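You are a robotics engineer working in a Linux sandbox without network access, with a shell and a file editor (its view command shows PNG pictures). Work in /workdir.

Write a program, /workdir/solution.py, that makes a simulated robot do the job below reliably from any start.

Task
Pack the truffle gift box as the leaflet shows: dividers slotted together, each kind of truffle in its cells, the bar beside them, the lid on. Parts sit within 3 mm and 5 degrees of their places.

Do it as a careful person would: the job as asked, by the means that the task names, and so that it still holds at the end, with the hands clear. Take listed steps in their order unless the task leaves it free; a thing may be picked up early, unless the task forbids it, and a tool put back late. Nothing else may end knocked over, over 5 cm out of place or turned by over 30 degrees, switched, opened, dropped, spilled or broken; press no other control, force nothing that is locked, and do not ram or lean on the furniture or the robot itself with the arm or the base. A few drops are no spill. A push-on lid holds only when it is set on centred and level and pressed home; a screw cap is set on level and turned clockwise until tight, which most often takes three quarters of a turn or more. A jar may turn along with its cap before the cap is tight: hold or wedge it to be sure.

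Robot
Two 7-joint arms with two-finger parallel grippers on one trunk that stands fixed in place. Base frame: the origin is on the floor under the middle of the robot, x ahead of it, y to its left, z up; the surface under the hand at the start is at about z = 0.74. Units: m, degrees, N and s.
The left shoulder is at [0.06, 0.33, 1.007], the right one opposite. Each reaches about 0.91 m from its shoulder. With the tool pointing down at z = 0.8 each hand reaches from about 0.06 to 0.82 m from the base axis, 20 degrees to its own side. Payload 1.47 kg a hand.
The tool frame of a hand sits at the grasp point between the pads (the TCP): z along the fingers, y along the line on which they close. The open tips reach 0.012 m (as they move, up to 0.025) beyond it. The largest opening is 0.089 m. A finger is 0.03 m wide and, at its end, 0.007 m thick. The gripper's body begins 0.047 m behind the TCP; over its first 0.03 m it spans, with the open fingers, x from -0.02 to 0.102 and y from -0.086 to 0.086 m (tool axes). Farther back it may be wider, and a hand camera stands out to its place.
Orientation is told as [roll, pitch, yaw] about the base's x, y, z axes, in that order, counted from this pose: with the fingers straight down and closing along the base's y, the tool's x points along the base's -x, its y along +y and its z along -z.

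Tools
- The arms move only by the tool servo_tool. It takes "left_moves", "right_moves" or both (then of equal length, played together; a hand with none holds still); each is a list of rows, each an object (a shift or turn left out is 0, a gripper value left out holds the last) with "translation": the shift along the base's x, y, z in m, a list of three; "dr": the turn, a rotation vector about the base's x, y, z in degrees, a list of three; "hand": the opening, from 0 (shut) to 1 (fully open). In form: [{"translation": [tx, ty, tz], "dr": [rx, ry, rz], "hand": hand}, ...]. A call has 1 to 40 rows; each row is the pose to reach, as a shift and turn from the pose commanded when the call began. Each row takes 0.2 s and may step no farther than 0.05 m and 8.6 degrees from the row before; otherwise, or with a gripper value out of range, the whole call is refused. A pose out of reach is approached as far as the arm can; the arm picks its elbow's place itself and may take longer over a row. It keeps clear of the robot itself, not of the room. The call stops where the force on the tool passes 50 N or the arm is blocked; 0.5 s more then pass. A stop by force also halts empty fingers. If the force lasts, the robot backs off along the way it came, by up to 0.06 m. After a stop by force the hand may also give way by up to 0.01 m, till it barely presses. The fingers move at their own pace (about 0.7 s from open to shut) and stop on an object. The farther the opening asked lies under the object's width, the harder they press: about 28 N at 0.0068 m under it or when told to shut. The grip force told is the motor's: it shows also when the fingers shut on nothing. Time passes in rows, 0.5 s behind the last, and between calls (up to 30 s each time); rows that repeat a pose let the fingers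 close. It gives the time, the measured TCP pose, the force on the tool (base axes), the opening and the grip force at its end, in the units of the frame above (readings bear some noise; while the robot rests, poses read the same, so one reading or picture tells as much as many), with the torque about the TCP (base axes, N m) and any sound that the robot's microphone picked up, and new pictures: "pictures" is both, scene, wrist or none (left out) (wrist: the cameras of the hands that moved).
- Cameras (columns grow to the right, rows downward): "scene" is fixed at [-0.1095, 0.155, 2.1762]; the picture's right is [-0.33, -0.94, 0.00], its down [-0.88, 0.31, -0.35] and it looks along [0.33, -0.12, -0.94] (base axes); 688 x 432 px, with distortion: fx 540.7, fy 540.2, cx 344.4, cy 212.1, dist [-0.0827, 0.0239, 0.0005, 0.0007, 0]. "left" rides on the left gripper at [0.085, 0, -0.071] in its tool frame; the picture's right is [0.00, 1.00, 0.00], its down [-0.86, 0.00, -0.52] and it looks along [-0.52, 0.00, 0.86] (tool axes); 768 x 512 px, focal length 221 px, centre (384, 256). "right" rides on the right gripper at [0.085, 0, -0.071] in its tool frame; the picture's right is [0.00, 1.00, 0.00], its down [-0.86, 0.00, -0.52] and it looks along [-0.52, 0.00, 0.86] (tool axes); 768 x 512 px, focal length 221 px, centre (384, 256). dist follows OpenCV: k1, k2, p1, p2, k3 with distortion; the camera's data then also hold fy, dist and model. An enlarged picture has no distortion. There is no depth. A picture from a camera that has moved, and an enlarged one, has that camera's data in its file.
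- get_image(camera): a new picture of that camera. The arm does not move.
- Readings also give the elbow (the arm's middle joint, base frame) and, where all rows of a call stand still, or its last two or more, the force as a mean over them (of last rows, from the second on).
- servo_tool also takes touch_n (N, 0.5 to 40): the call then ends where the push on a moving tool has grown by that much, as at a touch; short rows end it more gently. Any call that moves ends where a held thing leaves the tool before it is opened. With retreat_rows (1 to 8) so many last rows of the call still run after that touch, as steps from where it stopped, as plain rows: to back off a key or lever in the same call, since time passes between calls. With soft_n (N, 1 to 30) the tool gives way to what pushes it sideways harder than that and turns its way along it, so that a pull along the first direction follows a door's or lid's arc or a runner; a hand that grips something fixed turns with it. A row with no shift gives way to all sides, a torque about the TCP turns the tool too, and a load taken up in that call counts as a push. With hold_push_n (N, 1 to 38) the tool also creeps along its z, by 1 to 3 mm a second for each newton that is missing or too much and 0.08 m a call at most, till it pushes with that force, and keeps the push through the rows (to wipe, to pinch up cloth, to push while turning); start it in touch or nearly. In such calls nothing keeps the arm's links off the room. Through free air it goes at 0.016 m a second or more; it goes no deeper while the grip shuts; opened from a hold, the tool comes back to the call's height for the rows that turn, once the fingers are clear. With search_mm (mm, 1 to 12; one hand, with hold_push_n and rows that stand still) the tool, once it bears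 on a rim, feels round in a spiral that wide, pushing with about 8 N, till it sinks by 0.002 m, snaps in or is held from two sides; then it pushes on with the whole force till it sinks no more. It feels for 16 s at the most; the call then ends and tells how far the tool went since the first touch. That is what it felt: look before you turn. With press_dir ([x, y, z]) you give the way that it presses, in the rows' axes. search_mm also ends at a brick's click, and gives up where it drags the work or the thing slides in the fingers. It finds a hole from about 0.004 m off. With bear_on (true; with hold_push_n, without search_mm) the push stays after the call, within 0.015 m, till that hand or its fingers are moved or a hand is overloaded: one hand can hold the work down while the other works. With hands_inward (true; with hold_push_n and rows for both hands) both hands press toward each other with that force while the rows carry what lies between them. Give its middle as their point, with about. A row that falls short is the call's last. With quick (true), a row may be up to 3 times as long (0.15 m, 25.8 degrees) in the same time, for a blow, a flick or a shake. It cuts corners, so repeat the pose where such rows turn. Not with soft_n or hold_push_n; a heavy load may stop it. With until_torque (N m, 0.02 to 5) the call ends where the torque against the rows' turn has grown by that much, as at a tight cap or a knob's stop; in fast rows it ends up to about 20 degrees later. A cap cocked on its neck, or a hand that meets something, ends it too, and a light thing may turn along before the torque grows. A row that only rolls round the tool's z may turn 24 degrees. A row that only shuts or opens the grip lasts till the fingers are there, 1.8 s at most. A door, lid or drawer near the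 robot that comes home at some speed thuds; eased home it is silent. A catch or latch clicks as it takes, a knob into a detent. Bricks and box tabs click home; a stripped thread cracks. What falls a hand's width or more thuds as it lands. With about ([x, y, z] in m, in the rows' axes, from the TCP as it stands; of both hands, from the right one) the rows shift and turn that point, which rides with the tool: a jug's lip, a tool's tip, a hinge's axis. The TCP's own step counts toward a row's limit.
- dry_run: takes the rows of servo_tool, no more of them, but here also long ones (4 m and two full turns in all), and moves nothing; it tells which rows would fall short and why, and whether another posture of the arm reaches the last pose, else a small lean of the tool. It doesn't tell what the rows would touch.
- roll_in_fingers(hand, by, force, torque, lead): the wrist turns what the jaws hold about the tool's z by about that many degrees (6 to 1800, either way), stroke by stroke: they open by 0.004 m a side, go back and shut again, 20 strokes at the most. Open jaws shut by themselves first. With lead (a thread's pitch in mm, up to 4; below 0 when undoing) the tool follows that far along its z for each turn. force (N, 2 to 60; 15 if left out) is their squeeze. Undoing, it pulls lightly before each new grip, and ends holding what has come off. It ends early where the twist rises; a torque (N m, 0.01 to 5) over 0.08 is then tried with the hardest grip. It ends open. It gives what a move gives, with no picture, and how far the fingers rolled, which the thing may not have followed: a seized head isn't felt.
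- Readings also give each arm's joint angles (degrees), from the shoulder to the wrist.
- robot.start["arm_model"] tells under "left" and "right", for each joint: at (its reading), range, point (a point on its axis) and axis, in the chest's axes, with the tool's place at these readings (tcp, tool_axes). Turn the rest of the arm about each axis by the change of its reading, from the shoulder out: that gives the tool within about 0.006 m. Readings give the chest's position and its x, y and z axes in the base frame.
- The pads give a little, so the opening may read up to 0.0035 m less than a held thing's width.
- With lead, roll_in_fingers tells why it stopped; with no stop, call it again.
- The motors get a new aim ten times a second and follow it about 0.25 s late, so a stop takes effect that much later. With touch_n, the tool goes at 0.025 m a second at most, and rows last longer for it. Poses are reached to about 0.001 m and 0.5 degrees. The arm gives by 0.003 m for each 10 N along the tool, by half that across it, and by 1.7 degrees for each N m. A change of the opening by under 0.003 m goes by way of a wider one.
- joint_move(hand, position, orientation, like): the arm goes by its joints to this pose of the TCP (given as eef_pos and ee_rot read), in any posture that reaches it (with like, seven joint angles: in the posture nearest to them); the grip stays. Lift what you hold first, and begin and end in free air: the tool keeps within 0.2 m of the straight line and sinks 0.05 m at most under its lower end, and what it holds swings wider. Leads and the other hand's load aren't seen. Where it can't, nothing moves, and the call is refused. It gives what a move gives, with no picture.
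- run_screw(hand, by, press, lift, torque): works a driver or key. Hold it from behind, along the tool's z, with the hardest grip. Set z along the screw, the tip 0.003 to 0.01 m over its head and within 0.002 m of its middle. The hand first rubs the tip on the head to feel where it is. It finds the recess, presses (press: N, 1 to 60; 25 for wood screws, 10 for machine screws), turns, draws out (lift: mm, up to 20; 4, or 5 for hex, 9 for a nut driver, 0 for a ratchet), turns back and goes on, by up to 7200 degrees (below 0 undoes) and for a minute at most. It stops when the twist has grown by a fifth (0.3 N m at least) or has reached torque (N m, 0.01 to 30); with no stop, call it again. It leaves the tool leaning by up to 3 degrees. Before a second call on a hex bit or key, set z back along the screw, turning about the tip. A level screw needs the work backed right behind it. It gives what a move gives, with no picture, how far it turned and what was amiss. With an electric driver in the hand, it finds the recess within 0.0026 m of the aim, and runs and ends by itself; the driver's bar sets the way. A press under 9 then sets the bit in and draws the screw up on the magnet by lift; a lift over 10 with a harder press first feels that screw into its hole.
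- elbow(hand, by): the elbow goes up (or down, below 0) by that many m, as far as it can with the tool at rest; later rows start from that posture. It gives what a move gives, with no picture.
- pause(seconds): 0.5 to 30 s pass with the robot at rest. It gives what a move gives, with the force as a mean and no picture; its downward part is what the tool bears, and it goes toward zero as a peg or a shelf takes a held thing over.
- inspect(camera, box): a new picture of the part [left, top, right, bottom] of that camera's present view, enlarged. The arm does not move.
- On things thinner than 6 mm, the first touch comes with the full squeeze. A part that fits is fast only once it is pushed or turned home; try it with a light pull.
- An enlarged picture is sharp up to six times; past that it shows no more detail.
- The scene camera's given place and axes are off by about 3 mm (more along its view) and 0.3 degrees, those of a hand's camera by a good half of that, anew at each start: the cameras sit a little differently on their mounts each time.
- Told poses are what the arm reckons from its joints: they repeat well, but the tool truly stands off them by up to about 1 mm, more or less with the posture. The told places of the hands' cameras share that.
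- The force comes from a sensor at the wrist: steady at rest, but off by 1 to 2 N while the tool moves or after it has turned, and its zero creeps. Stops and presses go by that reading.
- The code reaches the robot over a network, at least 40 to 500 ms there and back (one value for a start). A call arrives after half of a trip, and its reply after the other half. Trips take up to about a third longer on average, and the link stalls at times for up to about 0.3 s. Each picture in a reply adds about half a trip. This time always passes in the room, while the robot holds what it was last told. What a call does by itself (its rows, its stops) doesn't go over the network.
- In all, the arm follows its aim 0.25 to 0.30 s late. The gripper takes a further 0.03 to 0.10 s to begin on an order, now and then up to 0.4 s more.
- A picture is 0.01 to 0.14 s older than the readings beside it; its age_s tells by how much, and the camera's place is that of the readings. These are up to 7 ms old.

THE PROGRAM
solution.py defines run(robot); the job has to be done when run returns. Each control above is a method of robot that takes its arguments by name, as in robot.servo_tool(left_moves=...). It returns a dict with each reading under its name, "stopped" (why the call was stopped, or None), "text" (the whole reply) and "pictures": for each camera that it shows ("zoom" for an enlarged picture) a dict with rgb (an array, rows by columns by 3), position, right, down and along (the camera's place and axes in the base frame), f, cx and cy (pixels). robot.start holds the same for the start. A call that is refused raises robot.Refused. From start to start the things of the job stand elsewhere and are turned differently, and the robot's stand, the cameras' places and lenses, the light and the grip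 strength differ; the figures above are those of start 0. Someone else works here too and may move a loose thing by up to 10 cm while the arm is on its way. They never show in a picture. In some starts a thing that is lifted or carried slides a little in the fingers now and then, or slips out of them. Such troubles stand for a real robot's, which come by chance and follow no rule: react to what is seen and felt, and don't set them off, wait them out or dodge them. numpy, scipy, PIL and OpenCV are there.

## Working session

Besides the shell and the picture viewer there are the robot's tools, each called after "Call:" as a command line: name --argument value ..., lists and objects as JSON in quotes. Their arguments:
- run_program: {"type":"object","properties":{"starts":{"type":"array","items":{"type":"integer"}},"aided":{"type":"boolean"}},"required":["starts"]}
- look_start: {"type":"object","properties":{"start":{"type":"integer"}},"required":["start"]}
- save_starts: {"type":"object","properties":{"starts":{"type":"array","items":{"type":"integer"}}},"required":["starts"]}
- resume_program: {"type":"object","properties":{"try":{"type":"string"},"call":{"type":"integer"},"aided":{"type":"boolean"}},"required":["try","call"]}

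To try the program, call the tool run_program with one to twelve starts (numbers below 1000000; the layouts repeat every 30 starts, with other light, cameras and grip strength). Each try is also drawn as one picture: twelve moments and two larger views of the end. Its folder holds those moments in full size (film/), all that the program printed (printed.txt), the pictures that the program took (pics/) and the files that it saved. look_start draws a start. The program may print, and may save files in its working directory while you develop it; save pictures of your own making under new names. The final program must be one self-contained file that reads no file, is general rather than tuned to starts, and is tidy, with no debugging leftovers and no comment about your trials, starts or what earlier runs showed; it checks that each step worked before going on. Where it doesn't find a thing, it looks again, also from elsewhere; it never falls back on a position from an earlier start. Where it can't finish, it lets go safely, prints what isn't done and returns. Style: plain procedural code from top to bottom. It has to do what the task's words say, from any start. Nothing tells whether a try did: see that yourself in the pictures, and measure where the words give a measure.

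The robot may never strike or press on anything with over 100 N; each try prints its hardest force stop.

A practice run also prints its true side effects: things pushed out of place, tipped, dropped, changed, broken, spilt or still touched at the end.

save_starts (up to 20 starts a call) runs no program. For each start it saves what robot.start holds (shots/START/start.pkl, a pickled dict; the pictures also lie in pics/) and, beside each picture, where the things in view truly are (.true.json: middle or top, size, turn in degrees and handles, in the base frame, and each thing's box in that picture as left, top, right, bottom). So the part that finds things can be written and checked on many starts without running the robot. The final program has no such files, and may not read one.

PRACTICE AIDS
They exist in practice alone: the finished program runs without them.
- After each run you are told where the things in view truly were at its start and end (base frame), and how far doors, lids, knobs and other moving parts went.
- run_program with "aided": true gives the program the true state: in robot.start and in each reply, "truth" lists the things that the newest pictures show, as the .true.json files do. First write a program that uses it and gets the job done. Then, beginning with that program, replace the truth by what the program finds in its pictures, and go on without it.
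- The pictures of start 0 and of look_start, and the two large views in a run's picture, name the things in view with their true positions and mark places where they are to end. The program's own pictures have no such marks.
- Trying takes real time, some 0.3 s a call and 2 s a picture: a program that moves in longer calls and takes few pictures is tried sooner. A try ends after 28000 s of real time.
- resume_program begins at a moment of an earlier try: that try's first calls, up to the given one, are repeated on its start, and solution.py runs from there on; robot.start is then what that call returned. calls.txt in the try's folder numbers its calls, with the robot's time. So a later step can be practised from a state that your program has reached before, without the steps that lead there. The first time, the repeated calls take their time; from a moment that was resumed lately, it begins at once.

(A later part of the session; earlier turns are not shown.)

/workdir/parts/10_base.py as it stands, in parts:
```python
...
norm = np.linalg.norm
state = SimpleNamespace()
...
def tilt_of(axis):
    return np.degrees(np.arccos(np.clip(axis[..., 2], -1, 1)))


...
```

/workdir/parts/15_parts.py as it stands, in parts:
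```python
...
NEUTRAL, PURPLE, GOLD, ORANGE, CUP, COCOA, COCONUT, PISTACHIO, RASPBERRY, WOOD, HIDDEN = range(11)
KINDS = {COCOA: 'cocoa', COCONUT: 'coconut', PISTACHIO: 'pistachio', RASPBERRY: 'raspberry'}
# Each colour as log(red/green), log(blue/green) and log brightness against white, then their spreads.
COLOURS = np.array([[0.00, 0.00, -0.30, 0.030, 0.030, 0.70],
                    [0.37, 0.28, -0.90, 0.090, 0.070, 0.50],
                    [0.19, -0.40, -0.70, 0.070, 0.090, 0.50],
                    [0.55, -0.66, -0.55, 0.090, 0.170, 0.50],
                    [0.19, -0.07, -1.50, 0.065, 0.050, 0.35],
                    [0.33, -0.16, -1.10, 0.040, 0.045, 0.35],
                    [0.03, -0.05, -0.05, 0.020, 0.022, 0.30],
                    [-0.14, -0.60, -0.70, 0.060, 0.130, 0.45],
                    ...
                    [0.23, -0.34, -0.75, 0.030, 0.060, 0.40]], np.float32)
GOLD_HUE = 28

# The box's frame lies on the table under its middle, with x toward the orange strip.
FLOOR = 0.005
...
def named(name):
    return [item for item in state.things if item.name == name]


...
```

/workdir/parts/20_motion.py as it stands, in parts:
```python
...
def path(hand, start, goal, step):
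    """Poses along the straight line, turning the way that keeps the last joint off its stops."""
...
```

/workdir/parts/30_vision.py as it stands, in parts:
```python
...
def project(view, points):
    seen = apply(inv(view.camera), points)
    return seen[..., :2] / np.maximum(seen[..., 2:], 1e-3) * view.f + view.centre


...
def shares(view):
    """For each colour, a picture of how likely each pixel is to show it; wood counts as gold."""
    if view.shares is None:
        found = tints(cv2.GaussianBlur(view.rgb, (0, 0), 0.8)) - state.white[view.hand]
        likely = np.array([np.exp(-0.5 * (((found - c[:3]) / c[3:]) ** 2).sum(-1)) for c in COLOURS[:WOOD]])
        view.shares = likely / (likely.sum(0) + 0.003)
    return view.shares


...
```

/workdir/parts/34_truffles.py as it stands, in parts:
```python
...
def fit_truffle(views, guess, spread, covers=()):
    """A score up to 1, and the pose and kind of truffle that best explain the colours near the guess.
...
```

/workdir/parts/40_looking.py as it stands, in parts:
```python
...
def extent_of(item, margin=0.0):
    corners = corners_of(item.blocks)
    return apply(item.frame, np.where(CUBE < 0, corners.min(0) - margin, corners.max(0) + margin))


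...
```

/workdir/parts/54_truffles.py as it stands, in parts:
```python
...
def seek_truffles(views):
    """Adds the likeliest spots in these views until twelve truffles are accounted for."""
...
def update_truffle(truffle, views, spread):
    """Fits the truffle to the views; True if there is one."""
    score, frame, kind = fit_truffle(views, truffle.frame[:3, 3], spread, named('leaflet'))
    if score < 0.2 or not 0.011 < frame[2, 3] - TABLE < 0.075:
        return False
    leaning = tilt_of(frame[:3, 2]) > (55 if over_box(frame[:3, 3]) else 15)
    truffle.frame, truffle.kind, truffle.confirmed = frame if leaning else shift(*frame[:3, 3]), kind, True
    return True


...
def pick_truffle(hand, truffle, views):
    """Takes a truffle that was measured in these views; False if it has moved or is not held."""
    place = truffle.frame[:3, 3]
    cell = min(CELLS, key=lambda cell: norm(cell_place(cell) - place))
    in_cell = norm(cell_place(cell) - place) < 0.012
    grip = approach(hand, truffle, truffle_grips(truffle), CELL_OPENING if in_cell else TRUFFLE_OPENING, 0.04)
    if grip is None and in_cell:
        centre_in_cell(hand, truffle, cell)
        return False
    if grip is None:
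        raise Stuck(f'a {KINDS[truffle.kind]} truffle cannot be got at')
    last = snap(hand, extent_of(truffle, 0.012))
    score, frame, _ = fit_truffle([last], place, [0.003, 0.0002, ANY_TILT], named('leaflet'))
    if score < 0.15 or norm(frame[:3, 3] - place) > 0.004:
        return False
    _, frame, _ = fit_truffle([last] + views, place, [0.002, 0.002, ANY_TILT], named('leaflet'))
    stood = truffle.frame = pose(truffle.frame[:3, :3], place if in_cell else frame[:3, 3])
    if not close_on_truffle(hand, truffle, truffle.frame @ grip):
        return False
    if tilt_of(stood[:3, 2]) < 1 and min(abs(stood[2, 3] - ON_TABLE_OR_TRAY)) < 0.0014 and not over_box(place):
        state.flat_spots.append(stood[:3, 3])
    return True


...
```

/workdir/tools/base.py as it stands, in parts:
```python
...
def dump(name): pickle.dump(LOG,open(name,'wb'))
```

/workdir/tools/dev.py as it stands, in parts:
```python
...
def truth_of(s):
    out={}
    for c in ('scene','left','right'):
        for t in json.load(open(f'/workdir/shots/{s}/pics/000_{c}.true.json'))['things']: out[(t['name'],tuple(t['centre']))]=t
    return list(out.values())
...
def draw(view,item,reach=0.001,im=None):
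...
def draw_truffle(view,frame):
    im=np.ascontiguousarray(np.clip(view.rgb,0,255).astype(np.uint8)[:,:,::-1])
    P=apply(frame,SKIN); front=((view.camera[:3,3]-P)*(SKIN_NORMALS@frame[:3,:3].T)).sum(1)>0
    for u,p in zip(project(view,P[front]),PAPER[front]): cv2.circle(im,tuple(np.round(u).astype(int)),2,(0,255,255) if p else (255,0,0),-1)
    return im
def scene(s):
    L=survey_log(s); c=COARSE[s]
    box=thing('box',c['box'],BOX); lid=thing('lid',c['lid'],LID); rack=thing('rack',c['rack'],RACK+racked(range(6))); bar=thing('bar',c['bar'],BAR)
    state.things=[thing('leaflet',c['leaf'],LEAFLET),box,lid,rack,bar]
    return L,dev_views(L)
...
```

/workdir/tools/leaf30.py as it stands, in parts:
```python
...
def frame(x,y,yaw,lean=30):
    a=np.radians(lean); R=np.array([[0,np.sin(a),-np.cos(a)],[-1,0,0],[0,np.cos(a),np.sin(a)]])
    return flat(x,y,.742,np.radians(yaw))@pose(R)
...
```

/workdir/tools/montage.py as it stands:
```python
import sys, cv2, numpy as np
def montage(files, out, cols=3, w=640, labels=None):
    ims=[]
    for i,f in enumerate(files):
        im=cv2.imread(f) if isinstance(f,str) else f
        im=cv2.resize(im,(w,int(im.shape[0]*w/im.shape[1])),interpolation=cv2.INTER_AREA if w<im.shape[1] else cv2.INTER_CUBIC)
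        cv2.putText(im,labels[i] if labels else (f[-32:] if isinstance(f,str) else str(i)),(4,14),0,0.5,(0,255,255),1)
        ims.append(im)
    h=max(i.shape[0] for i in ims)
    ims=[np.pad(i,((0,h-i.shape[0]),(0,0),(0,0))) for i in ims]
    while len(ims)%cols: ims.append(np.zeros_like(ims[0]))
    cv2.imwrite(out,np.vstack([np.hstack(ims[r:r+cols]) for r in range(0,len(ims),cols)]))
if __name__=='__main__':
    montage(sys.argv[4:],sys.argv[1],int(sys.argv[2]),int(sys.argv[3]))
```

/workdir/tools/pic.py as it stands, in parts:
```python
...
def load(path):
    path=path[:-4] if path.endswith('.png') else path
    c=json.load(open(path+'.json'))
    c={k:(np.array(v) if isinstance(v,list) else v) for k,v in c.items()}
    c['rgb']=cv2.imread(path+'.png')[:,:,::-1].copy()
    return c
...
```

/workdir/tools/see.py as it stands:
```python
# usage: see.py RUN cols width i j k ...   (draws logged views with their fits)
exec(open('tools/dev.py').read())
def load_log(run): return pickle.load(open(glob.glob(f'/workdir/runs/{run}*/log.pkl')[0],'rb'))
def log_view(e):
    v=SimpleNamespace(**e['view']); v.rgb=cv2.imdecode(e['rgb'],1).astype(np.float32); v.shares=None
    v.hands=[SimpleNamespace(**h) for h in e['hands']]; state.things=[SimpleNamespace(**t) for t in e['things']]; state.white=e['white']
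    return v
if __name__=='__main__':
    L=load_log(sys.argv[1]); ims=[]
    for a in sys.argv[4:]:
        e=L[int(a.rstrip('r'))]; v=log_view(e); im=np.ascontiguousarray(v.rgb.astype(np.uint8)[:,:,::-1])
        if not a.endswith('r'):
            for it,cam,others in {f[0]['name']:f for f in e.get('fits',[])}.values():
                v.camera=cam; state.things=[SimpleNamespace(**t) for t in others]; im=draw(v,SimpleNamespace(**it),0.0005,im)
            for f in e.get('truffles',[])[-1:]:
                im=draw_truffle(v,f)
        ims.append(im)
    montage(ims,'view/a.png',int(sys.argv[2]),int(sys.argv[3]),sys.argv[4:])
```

```bash
cd /workdir && cat > tools/t_pairs.py <<'EOF'
# side-view pairs of loose truffles with truth: error of the fit
exec(open('tools/see.py').read().split("if __name__")[0])
import os,re
if not os.path.exists('view/pairs.pkl') or 'new' in sys.argv:
    cases=[]
    for d in sorted(glob.glob('runs/019_*')+glob.glob('runs/02[1-9]_*')+glob.glob('runs/0[3-9]*')):
        try: L=pickle.load(open(d+'/log.pkl','rb'))
        except Exception: continue
        seen=set()
        for m in re.finditer(r'truffle \[(\d+), (\d+)\]',open(d+'/notes.txt').read()):
            a,b=L[int(m[1])],L[int(m[2])]; f=a['truffles'][0]
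            tt=[t for t in (a['truth'] or [])+(b['truth'] or []) if 'truffle' in t['name'] and norm(np.array(t['centre'][:2])-f[:2,3])<0.014]
            if tt and tuple(tt[0]['centre']) not in seen and ('coconut' in tt[0]['name'] or tt[0]['tilt']>5 or len(seen)%3==0):
                cases.append((d[5:],a,b,tt[0],f))
            if tt: seen.add(tuple(tt[0]['centre']))
    pickle.dump(cases,open('view/pairs.pkl','wb'))
cases=pickle.load(open('view/pairs.pkl','rb'))
if 'patch' in sys.argv: exec(open('/tmp/patch.py').read())
out={}; ims=[]; lab=[]
for d,a,b,t,f0 in cases:
    V=[log_view(a),log_view(b)]; state.box=named('box')[0]
    q,f,k=fit_truffle(V,np.array(t['centre'])+[0.003,-0.003,0.002],[0.005,0.004,3.0],named('leaflet'))
    e=(f[:3,3]-t['centre'])*1000; dt=tilt_of(f[:3,2])-t['tilt']
    out.setdefault((t['name'].split()[0],t['tilt']>5),[]).append([q,norm(e[:2]),e[2],dt])
    if abs(dt)>12 or norm(e)>3 or KINDS[k] not in t['name']:
        print(d,a['view']['index'],t['name'][:6],KINDS[k][:6],'%.2f'%q,e.round(1),'tilt %.0f/%.0f'%(tilt_of(f[:3,2]),t['tilt']))
        ims+=[draw_truffle(v,f) for v in V]; lab+=[d[4:]]*2
for k,o in sorted(out.items()):
    o=np.array(o); print(k,len(o),'score min %.2f mean %.2f'%(o[:,0].min(),o[:,0].mean()),'xy rms %.2f'%np.sqrt((o[:,1]**2).mean()),'z %.2f+-%.2f'%(o[:,2].mean(),o[:,2].std()),'tilt rms %.1f max %.0f'%(np.sqrt((o[:,3]**2).mean()),abs(o[:,3]).max()))
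if ims: montage(ims[:16],'view/a.png',4,380,lab)
EOF
python3 tools/t_pairs.py new; python3 - <<'EOF'
p='/workdir/parts/15_parts.py'; s=open(p).read()
s=s.replace("[0.03, -0.05, -0.05, 0.020, 0.022, 0.30]","[0.03, -0.04, -0.20, 0.016, 0.019, 0.45]")
s=s.replace("GOLD_HUE = 28\n","GOLD_HUE = 28\nSHADE = np.float32([0.04, -0.075, 0])  # how white things warm as their log brightness falls by one\n")
open(p,'w').write(s)
p='/workdir/parts/30_vision.py'; s=open(p).read()
s=s.replace("""        likely = np.array([np.exp(-0.5 * (((found - c[:3]) / c[3:]) ** 2).sum(-1)) for c in COLOURS[:WOOD]])
""","""        unshaded = found + SHADE * np.clip(found[..., 2:], -0.8, 0)
        likely = np.array([np.exp(-0.5 * ((((unshaded if i in (NEUTRAL, COCONUT) else found) - c[:3]) / c[3:]) ** 2).sum(-1))
                           for i, c in enumerate(COLOURS[:WOOD])])
""")
open(p,'w').write(s)
EOF
echo ---; python3 tools/t_pairs.py
```

```text
021_start5 100 coconu coconu 0.38 [0.8 1.1 2.8] tilt 3/0
021_start9 66 cocoa  cocoa 0.63 [ 0.  -0.1  1.2] tilt 13/0
021_start9 108 pistac pistac 0.72 [ 0.2 -0.3  0.1] tilt 14/0
022_start11 92 coconu coconu 0.18 [0.7 0.6 0.9] tilt 15/0
022_start4 68 coconu coconu 0.32 [1.1 2.  0.1] tilt 49/0
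('cocoa', False) 19 score min 0.52 mean 0.66 xy rms 0.86 z 0.78+-0.49 tilt rms 5.2 max 13
('cocoa', True) 7 score min 0.63 mean 0.74 xy rms 1.28 z 0.26+-0.49 tilt rms 2.2 max 3
('coconut', False) 34 score min 0.14 mean 0.40 xy rms 0.98 z 1.04+-0.62 tilt rms 10.4 max 49
('coconut', True) 13 score min 0.48 mean 0.72 xy rms 0.88 z -0.39+-0.71 tilt rms 1.4 max 5
('pistachio', False) 10 score min 0.71 mean 0.73 xy rms 0.58 z 0.42+-0.32 tilt rms 8.2 max 14
('pistachio', True) 7 score min 0.71 mean 0.77 xy rms 1.16 z 0.05+-0.42 tilt rms 3.1 max 5
---
021_start9 66 cocoa  cocoa 0.63 [-0.  -0.   1.3] tilt 12/0
021_start9 108 pistac pistac 0.71 [ 0.2 -0.3  0. ] tilt 13/0
('cocoa', False) 19 score min 0.51 mean 0.65 xy rms 0.85 z 0.55+-0.49 tilt rms 5.3 max 12
('cocoa', True) 7 score min 0.62 mean 0.73 xy rms 1.24 z -0.03+-0.31 tilt rms 1.9 max 3
('coconut', False) 34 score min 0.09 mean 0.31 xy rms 0.88 z 0.59+-0.55 tilt rms 5.3 max 11
('coconut', True) 13 score min 0.42 mean 0.75 xy rms 0.90 z -0.36+-0.64 tilt rms 1.1 max 3
('pistachio', False) 10 score min 0.71 mean 0.72 xy rms 0.60 z 0.37+-0.30 tilt rms 8.1 max 13
('pistachio', True) 7 score min 0.69 mean 0.76 xy rms 1.16 z 0.04+-0.42 tilt rms 2.6 max 3
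```

View /workdir/view/a.png

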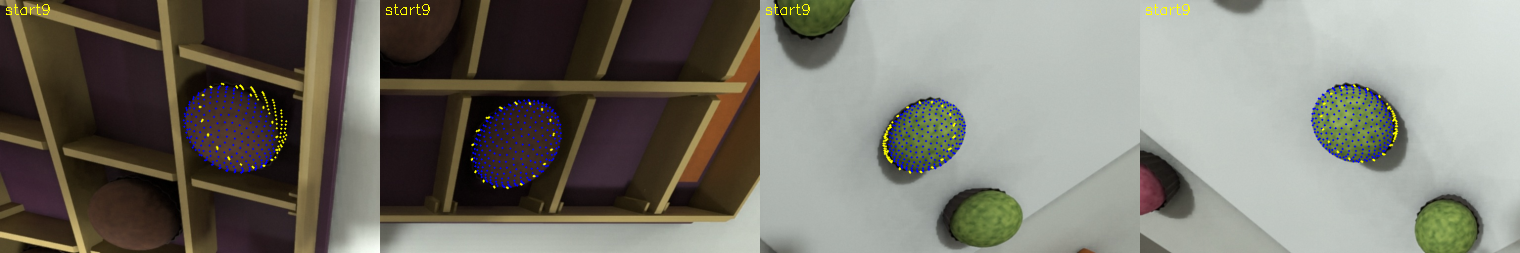

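```bash
cd /workdir && cat > tools/t_spots.py <<'EOF'
exec(open('tools/dev.py').read())
if 'patch' in sys.argv: exec(open('/tmp/patch.py').read())
bad=0
for s in range(30):
    L,V=scene(s); T=[t for t in truth_of(s) if 'truffle' in t['name']]; tr=np.array([t['centre'] for t in T])
    state.box=named('box')[0]; state.packed=[]; state.false_spots=[]
    seek_truffles(V[:5]); txt=''
    for it in named('truffle'):
        e=norm(tr[:,:2]-it.frame[:2,3],axis=1); t=T[e.argmin()]
        if e.min()>0.02: txt+=' ?%s(%.2f %.2f)'%(KINDS[it.kind][:5],*it.frame[:2,3]) if it.kind!=RASPBERRY else ''
        elif KINDS[it.kind] not in t['name']: txt+=' WRONG %s for %s'%(KINDS[it.kind],t['name'])
    for t in T:
        if min(norm(it.frame[:2,3]-t['centre'][:2]) for it in named('truffle'))>0.02: txt+=' MISSED '+t['name'][:7]
    if txt or len(named('truffle'))!=12: print(s,len(named('truffle')),txt)
EOF
cat > /tmp/patch.py <<'EOF'
COLOURS[NEUTRAL]=[-0.002,0.008,-0.3,0.025,0.026,0.7]
EOF
(python3 tools/t_spots.py > /tmp/a.txt; python3 tools/t_spots.py patch > /tmp/b.txt) & python3 tools/t_pairs.py patch | grep coconut; wait; cat /tmp/a.txt; echo ---; cat /tmp/b.txt
```

```text
('coconut', False) 34 score min 0.30 mean 0.51 xy rms 0.87 z 0.70+-0.53 tilt rms 4.7 max 11
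('coconut', True) 13 score min 0.62 mean 0.77 xy rms 0.88 z -0.34+-0.66 tilt rms 1.0 max 2
10 12  WRONG cocoa for pistachio truffle
26 12  WRONG cocoa for pistachio truffle
---
10 12  WRONG cocoa for pistachio truffle
26 12  WRONG cocoa for pistachio truffle
```

```bash
cd /workdir && python3 - <<'EOF'
p='/workdir/parts/15_parts.py'; s=open(p).read()
s=s.replace("[0.00, 0.00, -0.30, 0.030, 0.030, 0.70]","[0.00, 0.01, -0.30, 0.025, 0.026, 0.70]")
open(p,'w').write(s)
p='/workdir/parts/54_truffles.py'; s=open(p).read()
s=s.replace("if score < 0.2 or not 0.011","if score < 0.1 or not 0.011")
s=s.replace("if score < 0.15 or norm(frame[:3, 3] - place) > 0.004:","if score < 0.05 or norm(frame[:3, 3] - place) > (0.009 if in_cell else 0.004):")
open(p,'w').write(s)
EOF
grep -n "fit box" runs/022_start11/notes.txt | awk '{gsub(/[()]/,""); if ($8*$8+$9*$9>9) print}' | cut -c1-120; awk '$1>=340' runs/022_start11/notes.txt | grep -v "set_fingers\|lower ->" | cut -c1-150
```

```text
11:  36   51.8   fit box [5, 6, 7, 8, 9] 0.92 1.1 -4.1 -0.4 | 0.2 -0.1 1.9
13:  53   73.8   fit box [10, 11, 12, 13, 14] 0.93 -0.2 0.0 0.0 | -0.2 0.1 0.1
161: 238  365.5   fit box [59] 0.84 -0.5 3.4 1.2 | -0.1 0.1 -0.7
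273: 428  619.1   fit box [103] 0.87 -0.6 5.4 0.7 | -0.0 0.1 -0.4
281: 445  637.6   fit box [107] 0.87 -0.3 5.5 0.4 | 0.1 0.1 -0.3
289: 462  655.5   fit box [111] 0.89 -0.8 6.0 0.6 | 0.1 0.1 -0.5
297: 479  673.6   fit box [115] 0.90 1.0 6.4 0.7 | 0.0 0.1 0.9
305: 496  692.1   fit box [119] 0.80 0.3 5.4 0.3 | 0.0 0.1 0.9
 340  509.2   fit box [80] 0.90 (0.2 -0.2 1.4 | -0.0 -0.2 0.1)
 340  509.2   truffle [80] cocoa 0.67 [388.2 158.7 762.6] [-0.7  0.1 -0.1] tilt 4
 340  509.2   truffle [80] cocoa 0.67 [388.3 158.7 762.5] [ 0.1  0.  -0.1] tilt 0
 340  509.2     look_into right (2, 2) cocoa [-0.1 -0.7 -0.2] tilt 0
 340  509.2 > fill_cell (0,1)
 343  512.0   fit box [81] 0.81 (-0.0 0.4 -0.9 | -0.0 0.2 0.1)
 343  512.0   truffle [81] cocoa 0.35 [439.3 207.  761.6] [-48.7   0.8   0. ] tilt 3
 343  512.0     look_into right (0, 1) None
 349  519.8   truffle [82, 83] coconut 0.17 [ 395.6 -109.1  762.5] [-3.4 -2.1  2.5] tilt 6
 349  519.8 !! > seek_missing truffle
 361  537.6   truffle [86, 87] coconut 0.38 [ 469.3 -102.4  762.9] [-1.7 -1.4  2.9] tilt 7
 363  540.4     approach -> (0.0 0.0 25.9 | 178.3 -24.6 0.0)
 364  540.4   truffle [88] coconut 0.42 [ 469.8 -103.3  762.8] [ 0.5 -0.9 -0.1] tilt 3
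 364  540.4   truffle [88, 86, 87] coconut 0.39 [ 469.  -103.2  762.1] [-0.3 -0.8 -0.8] tilt 2
 369  547.4 !!   STOP stopped in row 5 (right hand): the held thing left the tool;
 369  549.4 !! DROPPED truffle (469.1 -103.3 774.5 | 0.1 -0.1 -0.0)
 369  549.4 !! > seek_missing truffle
 378  560.3   fit box [91] 0.85 (-0.2 0.0 -0.1 | -0.1 0.1 0.0)
 378  560.3   truffle [91] coconut -0.52 [507.4 206.  761.3] [19.3 -0.4 -0.2] tilt 151
 378  560.3     look_into right (0, 1) None
 384  567.8   truffle [92, 93] coconut 0.21 [333.5 -86.3 762.4] [-5.5 -0.3  2.4] tilt 6
 386  570.6     approach -> (0.0 0.0 25.9 | 178.3 -24.6 0.0)
 387  570.6   truffle [94] coconut 0.46 [333.1 -86.  762.4] [-0.4  0.3 -0.1] tilt 2
 387  570.6   truffle [94, 92, 93] coconut 0.29 [333.1 -85.9 762.2] [-0.4  0.5 -0.3] tilt 2
 392  579.0 > set_in_cell right (0,1)
 394  579.0 !!   STOP stopped in row 14 (right hand): the held thing left the tool
 394  582.5 !! DROPPED truffle (410.3 58.6 800.4 | 0.7 -0.3 14.8)
 394  582.5 !! > seek_missing truffle
 405  594.9   fit box [97] 0.79 (-0.5 0.2 -1.3 | 0.0 -0.4 -0.2)
 405  594.9   truffle [97] coconut 0.72 [492.8 207.1 759.9] [ 4.3  0.2 -0.1] tilt 95
 405  594.9     look_into right (0, 1) coconut [-0.3  4.3 -0.1] tilt 95
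 411  600.2   truffle [98, 99] coconut 0.81 [492.6 206.6 760.6] [-0.2 -0.5  0.6] tilt 97
 411  600.2     approach -> None
 411  600.2 > centre_in_cell right truffle (0,1)
 414  603.3   fit box [100] 0.83 (0.2 -0.7 0.7 | 0.2 0.3 0.0)
 425  615.8   truffle [101, 102] coconut 0.79 [495.  207.2 759.8] [ 6.5  0.3 -0.2] tilt 97
 425  615.8     approach -> None
 425  615.8 > centre_in_cell right truffle (0,1)
 428  619.1   fit box [103] 0.87 (-0.6 5.4 0.7 | -0.0 0.1 -0.4)
 431  621.1   fit box [104] 0.84 (-0.1 -0.4 -0.7 | -0.0 -0.2 -0.1)
 442  634.4   truffle [105, 106] coconut 0.77 [499.2 206.9 759.7] [11.6  0.3 -1.4] tilt 97
 442  634.4     approach -> None
 442  634.4 > centre_in_cell right truffle (0,1)
 445  637.6   fit box [107] 0.87 (-0.3 5.5 0.4 | 0.1 0.1 -0.3)
 448  639.7   fit box [108] 0.85 (-0.2 -0.4 -0.4 | -0.1 -0.1 -0.0)
 459  652.2   truffle [109, 110] coconut 0.76 [505.2 207.1 759.9] [12.2  0.3 -1.1] tilt 97
 459  652.2     approach -> None
 459  652.2 > centre_in_cell right truffle (0,1)
 462  655.5   fit box [111] 0.89 (-0.8 6.0 0.6 | 0.1 0.1 -0.5)
 465  657.5   fit box [112] 0.84 (0.2 -0.5 -0.7 | -0.0 -0.1 -0.1)
 476  670.4   truffle [113, 114] coconut 0.76 [510.1 207.2 760.2] [11.7  0.3 -0.9] tilt 98
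 476  670.4     approach -> None
 476  670.4 > centre_in_cell right truffle (0,1)
 479  673.6   fit box [115] 0.90 (1.0 6.4 0.7 | 0.0 0.1 0.9)
 482  675.7   fit box [116] 0.84 (-0.3 -0.3 -0.6 | -0.0 -0.1 -0.1)
 493  688.1   truffle [117, 118] coconut 0.70 [515.8 207.6 759.9] [11.5  0.7 -1.1] tilt 97
 493  688.1     approach -> None
 493  688.1 > centre_in_cell right truffle (0,1)
 496  692.1   fit box [119] 0.80 (0.3 5.4 0.3 | 0.0 0.1 0.9)
 499  694.2   fit box [120] 0.91 (-0.0 0.4 0.1 | -0.0 0.0 0.1)
 507  705.6   fit box [121] 0.89 (-0.3 0.0 0.0 | 0.1 0.1 -0.0)
 520  728.6   truffle [122, 123] coconut 0.66 [515.3 207.1 760.4] [ 5.5  0.4 -0.7] tilt 96
 522  732.8     approach -> (-1.7 28.4 -4.5 | 65.9 -9.2 55.7)
 523  732.8   truffle [124] coconut 0.66 [515.7 208.8 760.4] [0.4 1.7 0. ] tilt 106
 523  732.8   truffle [124, 122, 123] coconut 0.65 [515.4 207.3 760.6] [0.1 0.3 0.1] tilt 97
 527  740.6 !! > stand_up left truffle
 529  743.7     approach -> (483.1 -35.1 786.6 | 112.8 -65.2 9.4)
 531  745.6   STOP stopped in row 5 (left hand): the force on the tool changed 
 540  763.7 > take_posture right (380.0 -420.0 1120.0 | 127.3 127.3 0.0)
 544  769.7   truffle [125, 126] coconut -0.02 [ 610.  -134.7  747.6] [  4.   -3.7 -12.4] tilt 15
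 544  769.7 !! > seek_missing truffle
 556  784.6   truffle [129, 130] coconut 0.50 [ 469.9 -103.5  762.5] [1.9 0.5 2.5] tilt 9
 558  787.3     approach -> (0.0 0.0 25.9 | 69.4 166.1 0.0)
 559  787.3   truffle [131] coconut 0.49 [ 469.7 -103.8  762.4] [-0.3 -0.2 -0. ] tilt 12
 559  787.3   truffle [131, 129, 130] coconut 0.49 [ 469.8 -103.6  762.4] [-0.1 -0.1 -0.1] tilt 9
 564  795.9 > set_in_cell right (0,1)
 567  799.4   fit box [132] 0.89 (0.5 -0.2 -0.1 | -0.0 -0.1 0.0)
 576  815.0   fit box [133] 0.86 (-0.6 0.1 1.2 | -0.1 -0.1 0.2)
 576  815.0   truffle [133] coconut 0.56 [519.4 206.5 762.6] [ 4.6 -1.2 -0. ] tilt 16
 576  815.0   truffle [133] coconut 0.54 [518.1 206.  762.6] [-1.3 -0.6 -0. ] tilt 0
 576  815.0     look_into left (0, 1) coconut [ 1.8  3.3 -0. ] tilt 0
 576  815.0 > centre_in_cell left truffle (0,1)
 576  815.0 > withdraw left j [-18, -26, 40, 148, 20, 54, 82]
 578  819.3 > withdraw right j [-24, -27, 6, 118, 3, 90, -108]
```

```bash
cd /workdir && awk '$1>=411 && $1<=445' runs/022_start11/notes.txt | cut -c1-150; python3 tools/see.py 022_start11 3 480 97r 100r 101r 102r 104r 124r
```

```text
 411  600.2   truffle [98, 99] coconut 0.81 [492.6 206.6 760.6] [-0.2 -0.5  0.6] tilt 97
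 411  600.2     approach -> None
 411  600.2 > centre_in_cell right truffle (0,1)
 414  603.3   fit box [100] 0.83 (0.2 -0.7 0.7 | 0.2 0.3 0.0)
 416  607.3     lower -> -0.0004 F [-0.2 -0.2 -0.3] w 0.0439 0.1
 417  608.5     set_fingers -> 0.0281 F [ 0.4 -0.1  2.4] w 0.0281 3.4
 418  609.8     set_fingers -> 0.0444 F [ 0.   0.  -0.1] w 0.0444 0.1
 425  615.8   truffle [101, 102] coconut 0.79 [495.  207.2 759.8] [ 6.5  0.3 -0.2] tilt 97
 425  615.8     approach -> None
 425  615.8 > centre_in_cell right truffle (0,1)
 428  619.1   fit box [103] 0.87 (-0.6 5.4 0.7 | -0.0 0.1 -0.4)
 431  621.1   fit box [104] 0.84 (-0.1 -0.4 -0.7 | -0.0 -0.2 -0.1)
 433  625.1     lower -> -0.0000 F [-0.1  0.1  0.2] w 0.0451 0.1
 434  627.0     set_fingers -> 0.0276 F [ 0.1 -0.1  2.4] w 0.0276 3.1
 435  628.2     set_fingers -> 0.0449 F [-0.1  0.  -0.2] w 0.0449 0.0
 442  634.4   truffle [105, 106] coconut 0.77 [499.2 206.9 759.7] [11.6  0.3 -1.4] tilt 97
 442  634.4     approach -> None
 442  634.4 > centre_in_cell right truffle (0,1)
 445  637.6   fit box [107] 0.87 (-0.3 5.5 0.4 | 0.1 0.1 -0.3)
```

View /workdir/view/a.png

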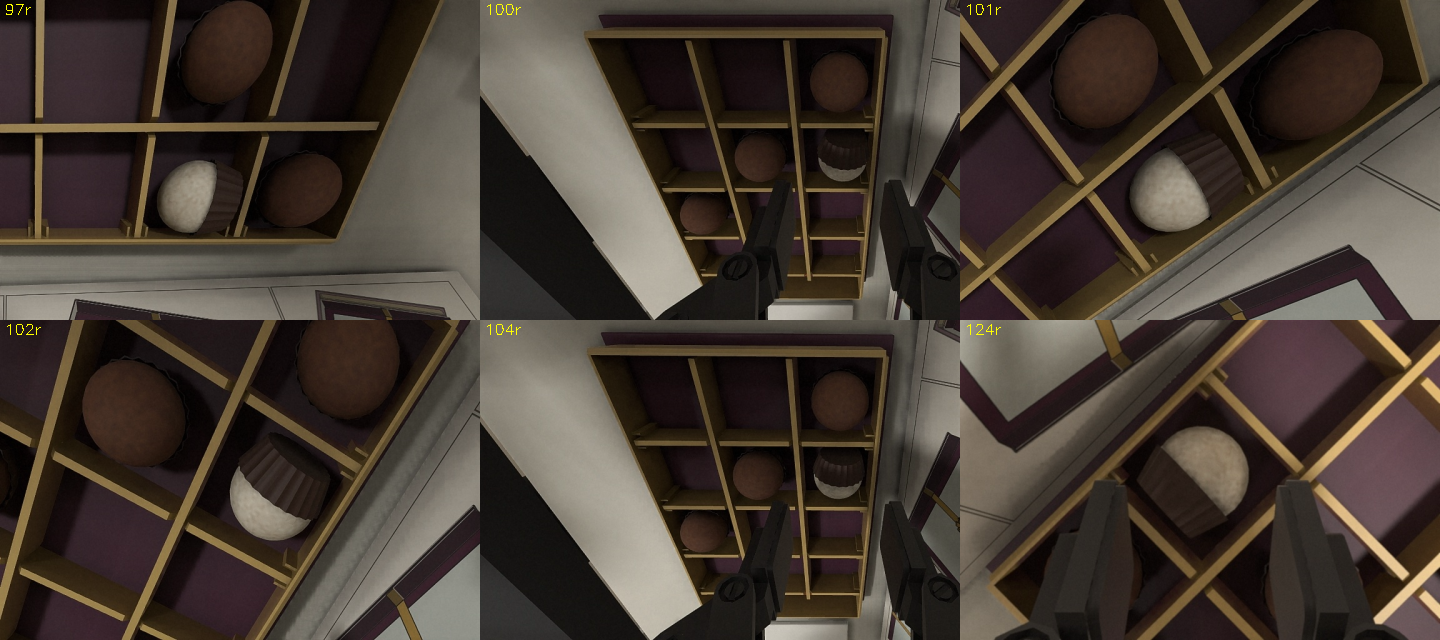

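```bash
cd /workdir && awk '$1>=570' runs/022_start5/notes.txt | grep -v "dry:" | cut -c1-150 | head -90
```

```text
 572  917.7   fit box [133] 0.86 (-0.4 0.3 2.3 | -0.1 -0.1 0.1)
 572  917.7   truffle [133] raspberry 0.69 [359.9  94.2 763.4] [ 0.1  0.5 -0.1] tilt 9
 572  917.7   truffle [133] raspberry 0.69 [359.7  94.1 763.3] [-0.1 -0.  -0.1] tilt 0
 572  917.7     look_into right (0, 3) raspberry [ 0.5  0.2 -0.1] tilt 0
 572  917.7 > fill_cell (1,0)
 575  921.2   fit box [134] 0.77 (0.4 -0.8 -1.7 | -0.0 0.1 -0.1)
 575  921.2   truffle [134] raspberry 0.72 [374.6 -61.  762. ] [-0.9 -0.6  0. ] tilt 9
 575  921.2   truffle [134] raspberry 0.71 [374.5 -60.9 762. ] [-0.1  0.   0. ] tilt 0
 575  921.2     look_into right (1, 0) raspberry [-0.8  0.9  0. ] tilt 0
 575  921.2 > fill_cell (2,1)
 578  924.1   fit box [135] 0.70 (0.1 1.0 -0.6 | 0.3 -0.3 0.1)
 578  924.1   truffle [135] raspberry 0.72 [433.8 -23.2 760.7] [0.3 0.2 0.1] tilt 9
 578  924.1   truffle [135] raspberry 0.72 [433.7 -23.2 760.8] [-0.1 -0.   0.1] tilt 0
 578  924.1     look_into right (2, 1) raspberry [ 0.2 -0.1  0.1] tilt 0
 578  924.1 > pack_bar
 578  924.1 > put_in right bar <function pick_bar a <function traced.<lo <function insert_bar j [70, 16, -27, 119, 10, 47, 126]
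 578  924.1 > locate bar right
 584  935.7   fit bar [136, 137] 1.00 (-1.7 -4.4 -1.3 | -0.4 -0.0 1.4)
 586  941.2     approach -> (42.0 0.0 44.8 | 0.0 180.0 0.0)
 587  941.2   fit bar [138] 0.97 (-0.0 0.9 1.0 | 0.4 0.0 0.0)
 589  944.6     lower -> 0.0005 F [-0.4 -0.3  0.2] w 0.0296 0.2
 590  945.9     set_fingers -> 0.0192 F [0.1 0.1 0. ] w 0.0192 27.7
 590  945.9     grasp -> True
 598  958.5   fit box [140, 141] 0.84 (0.4 -0.2 0.1 | -0.4 -0.0 0.1)
 598  958.5   fit bar [140, 141] 1.00 (0.1 -0.0 0.5 | 1.0 -0.2 -0.2)
 598  958.5   fit bar [140] 0.98 (0.0 -0.0 -0.0 | 0.0 0.0 -0.1)
 600  964.1     lower -> 0.0004 F [ 0.4  0.  -0.6] w 0.0189 27.8
 601  965.5     set_fingers -> 0.0260 F [ 0.3 -0.2  0.2] w 0.026 0.0
 604  967.1   fit box [142, 143] 0.77 (0.0 -0.1 -0.4 | 0.1 0.1 -0.0)
 604  967.1   fit bar [142, 143] 0.62 (0.6 0.1 3.9 | -0.1 -0.1 -0.1)
 604  967.1     is_home -> False
 604  967.1 !! > find_fallen right bar j [67, 27, -12, 106, 8, 48, 63]
 612  983.0   colour bar [144, 145] 0.72 (421.1 134.5 743.2 | 14.4 -3.1 -13.2)
 621  992.8   colour bar [146, 147, 148] 0.80 (414.0 129.3 780.1 | 174.5 -19.6 0.0)
 621  992.8   right way [0.9395 0.9642 0.9642 0.9395] (413.7 127.2 753.2 | -4.4 -0.0 -12.8)
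 621  992.8 > pick_cuboid right bar
 623  996.8     approach -> (0.0 0.0 44.8 | 180.0 -0.0 0.0)
 625  999.9     lower -> 0.0005 F [-0.1 -0.3  0.2] w 0.0299 0.0
 626 1001.5     set_fingers -> 0.0000 F [-0.1 -0.1  0.3] w 0.0 21.0
 627 1003.0     set_fingers -> 0.0299 F [-0.4 -0.2  0.2] w 0.0299 0.0
 628 1004.5     grasp -> False
 628 1004.5 !! > find_fallen right bar j [37, 34, 20, 94, -15, 58, 76]
 634 1015.7   colour bar [149, 150] 0.65 (418.7 127.4 768.7 | 20.0 174.5 24.2)
 639 1026.0 > take_posture right (380.0 -420.0 1120.0 | 127.3 127.3 0.0)
 645 1041.4 > take_posture right (380.0 -420.0 1120.0 | 127.3 127.3 0.0)
 649 1048.0   colour bar [151, 152, 153] 0.84 (416.2 124.8 745.9 | -6.9 0.3 -12.8)
 649 1048.0   right way [1.1531 0.8615 0.8643 1.1516] (416.2 124.8 745.9 | -6.9 0.3 -12.8)
 649 1048.0 > pick_cuboid right bar
 651 1055.7 > take_posture right (380.0 -420.0 1120.0 | 127.3 127.3 0.0)
 654 1061.6     approach -> (0.0 -2.2 44.7 | -174.0 0.0 0.0)
 656 1065.0     lower -> 0.0002 F [0.4 0.3 0.5] w 0.0299 0.2
 657 1066.6     set_fingers -> 0.0192 F [-0.1  0.6  2.7] w 0.0192 28.3
 657 1066.6     grasp -> True
 665 1073.2   fit box [155, 156] 0.91 (-3.9 0.3 0.3 | -0.0 0.1 -0.1)
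 665 1073.2   fit bar [155, 156] 0.97 (0.3 -0.4 0.3 | -2.2 0.6 -0.1)
 665 1073.2   fit bar [155] 0.97 (0.1 -0.0 -0.0 | -0.0 0.0 -0.0)
 669 1076.7   fit box [157, 158] 0.93 (0.4 -0.0 0.2 | -0.0 -0.0 0.0)
 669 1076.7   fit bar [157, 158] 0.96 (0.1 -0.5 0.1 | -0.9 0.1 0.0)
 669 1076.7   fit bar [157] 0.95 (0.1 -0.0 0.0 | -0.0 0.0 0.0)
 671 1082.4     lower -> 0.0005 F [-0.2  0.3 -0.1] w 0.0192 28.1
 672 1083.7     set_fingers -> 0.0264 F [-0.2 -0.1  0. ] w 0.0264 0.1
 675 1085.3   fit box [159, 160] 0.87 (0.2 0.1 0.1 | 0.1 0.0 0.0)
 675 1085.3   fit bar [159, 160] 0.53 (0.9 0.1 3.4 | 0.7 0.7 -0.5)
 675 1085.3     is_home -> False
 675 1085.3 !! > find_fallen right bar j [15, 35, 43, 103, -29, 50, 83]
 682 1098.9 > take_posture right (380.0 -420.0 1120.0 | 127.3 127.3 0.0)
 686 1109.4   colour bar [161, 162] 0.69 (421.2 131.1 742.8 | 15.1 -2.8 -13.3)
 691 1119.8 > take_posture right (380.0 -420.0 1120.0 | 127.3 127.3 0.0)
 697 1133.7 > take_posture right (380.0 -420.0 1120.0 | 127.3 127.3 0.0)
 701 1139.8   colour bar [163, 164, 165] 0.82 (416.2 123.0 746.2 | -4.7 0.7 -13.1)
 701 1139.8   right way [1.1659 0.9032 0.9091 1.1659] (416.2 123.0 746.2 | -4.7 0.7 -13.1)
 701 1139.8 > pick_cuboid right bar
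 703 1147.1 > take_posture right (380.0 -420.0 1120.0 | 127.3 127.3 0.0)
 706 1152.8     approach -> (0.0 -0.7 44.8 | -178.0 0.0 0.0)
 708 1155.9     lower -> -0.0002 F [0.4 0.5 0.5] w 0.0304 0.3
 709 1157.5     set_fingers -> 0.0192 F [-0.4 -0.9  4.4] w 0.0192 27.8
 709 1157.5     grasp -> True
 717 1164.2   fit box [167, 168] 0.93 (-3.1 -0.2 -0.1 | -0.1 -0.0 0.1)
 717 1164.2   fit bar [167, 168] 0.93 (0.6 -0.6 0.1 | -2.0 0.1 -0.2)
 717 1164.2   fit bar [167] 0.84 (0.2 -0.1 -0.0 | -0.0 -0.0 0.0)
 721 1167.6   fit box [169, 170] 0.93 (0.1 -0.3 0.1 | -0.0 0.0 -0.0)
 721 1167.6   fit bar [169, 170] 0.97 (0.5 -0.5 -0.1 | -1.7 -0.1 -0.1)
 721 1167.6   fit bar [169] 0.92 (0.1 -0.0 0.0 | -0.0 0.0 0.0)
 723 1173.3     lower -> 0.0006 F [ 0.6 -0.4  1. ] w 0.0192 28.0
 724 1174.7     set_fingers -> 0.0264 F [ 0.1 -0.2  0. ] w 0.0264 0.2
 727 1176.2   fit box [171, 172] 0.88 (0.3 0.1 0.2 | 0.0 0.0 0.0)
 727 1176.2   fit bar [171, 172] 0.54 (0.2 -0.2 3.3 | -0.0 0.2 0.0)
 727 1176.2     is_home -> False
 727 1176.2 !! > find_fallen right bar j [14, 34, 43, 104, -29, 49, 82]
 734 1189.7 > take_posture right (380.0 -420.0 1120.0 | 127.3 127.3 0.0)
```

```bash
cd /workdir && grep -h "fit bar\|fit lid\|is_home" runs/022_start5/notes.txt runs/022_start7/notes.txt | tail -32 | cut -c1-110; python3 tools/see.py 022_start5 3 480 142 143 147 159 160 164r
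```

```text
 779 1267.1   fit bar [183, 184] 0.74 (0.4 -1.1 3.7 | -4.7 0.2 0.1)
 779 1267.1     is_home -> False
 855 1417.0   fit bar [196, 197] 0.95 (-0.6 0.6 0.2 | 2.0 -0.2 -0.2)
 855 1417.0   fit bar [196] 0.95 (-0.0 0.0 -0.0 | 0.0 -0.0 0.0)
 859 1420.4   fit bar [198, 199] 0.96 (-0.2 0.6 0.2 | 0.7 0.0 -0.0)
 859 1420.4   fit bar [198] 0.96 (0.0 0.0 -0.0 | 0.0 0.0 0.0)
 865 1429.0   fit bar [200, 201] 0.53 (0.0 -1.0 0.9 | -1.1 -0.5 -0.5)
 865 1429.0     is_home -> True
 874 1451.0   fit lid [202, 203] 0.92 (-0.1 -0.2 1.3 | -0.2 0.0 1.2)
 877 1454.9   fit lid [204] 0.78 (-0.2 0.9 -0.3 | 0.1 -0.0 -0.1)
 888 1474.3   fit lid [206, 207] 0.87 (-0.2 0.3 0.3 | -0.2 -0.1 -0.2)
 888 1474.3   fit lid [206] 0.94 (0.1 -0.0 -0.0 | 0.0 0.0 -0.0)
 895 1486.0   fit lid [208, 209] 0.97 (-0.3 -0.1 0.6 | -0.1 0.0 0.1)
 895 1486.0     is_home -> True
  86  143.3     is_home -> True
 104  173.4     is_home -> True
 122  203.6     is_home -> True
 140  234.1     is_home -> True
 186  319.7     is_home -> True
 208  355.8     is_home -> True
 822 1289.8   fit bar [184, 185] 1.00 (1.9 3.4 -0.9 | -0.3 0.0 -1.0)
 825 1293.0   fit bar [186] 0.98 (-0.7 -0.0 0.6 | 0.3 -0.0 0.1)
 836 1309.1   fit bar [188, 189] 0.95 (0.1 0.1 1.3 | 0.5 0.3 0.0)
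 836 1309.1   fit bar [188] 0.92 (-0.2 -0.0 -0.0 | 0.0 -0.0 0.0)
 842 1318.1   fit bar [190, 191] 0.75 (-0.1 -0.1 0.1 | 0.0 -0.2 0.6)
 842 1318.1     is_home -> True
 851 1342.3   fit lid [192, 193] 0.93 (-0.8 -0.2 0.5 | -0.1 0.1 -2.0)
 854 1346.4   fit lid [194] 0.81 (0.8 0.1 -0.0 | 0.1 0.1 0.0)
 865 1364.2   fit lid [196, 197] 0.92 (0.1 -0.2 0.0 | -0.2 -0.1 -0.1)
 865 1364.2   fit lid [196] 0.98 (0.0 0.0 0.0 | 0.0 0.0 0.0)
 872 1376.2   fit lid [198, 199] 0.92 (0.2 -0.8 0.8 | -0.2 0.1 -0.1)
 872 1376.2     is_home -> True
```

View /workdir/view/a.png

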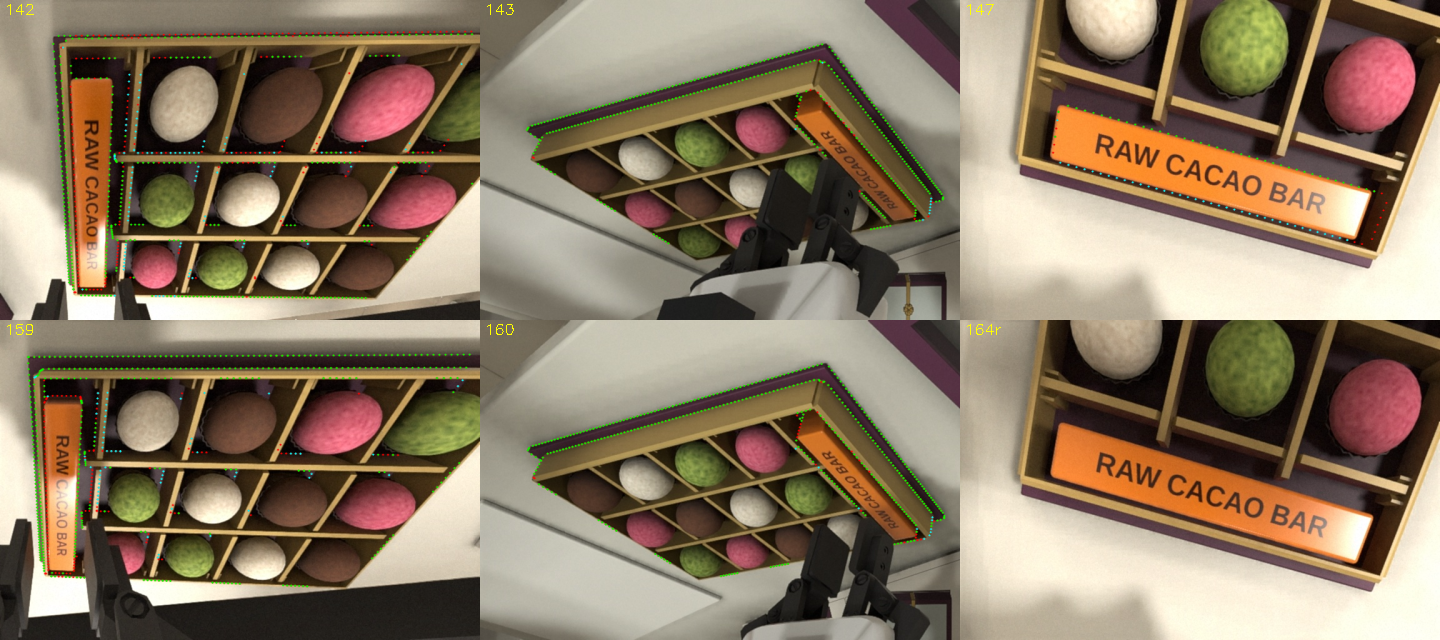

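```bash
cd /workdir && cat > /tmp/t.py <<'EOF'
exec(open('tools/see.py').read().split("if __name__")[0])
L=load_log('022_start5'); ims=[]
for i in (142,143,159,160):
    e=L[i]; v=log_view(e); it,cam,others=e['fits'][-1]; v.camera=cam; state.things=[SimpleNamespace(**t) for t in others]; it=SimpleNamespace(**it)
    im=draw(v,it,0.0005); p=project(v,extent_of(it,0.012)); lo=np.maximum(p.min(0),0).astype(int); hi=p.max(0).astype(int)
    c=im[lo[1]:hi[1],lo[0]:hi[0]]
    if c.shape[0]>c.shape[1]: c=np.rot90(c)
    ims.append(cv2.copyMakeBorder(np.ascontiguousarray(c),0,max(0,int(c.shape[1]*0.7)-c.shape[0]),0,0,0))
montage(ims,'view/a.png',2,750,list('abcd'))
EOF
python3 /tmp/t.py
```

```text
(no output)
```

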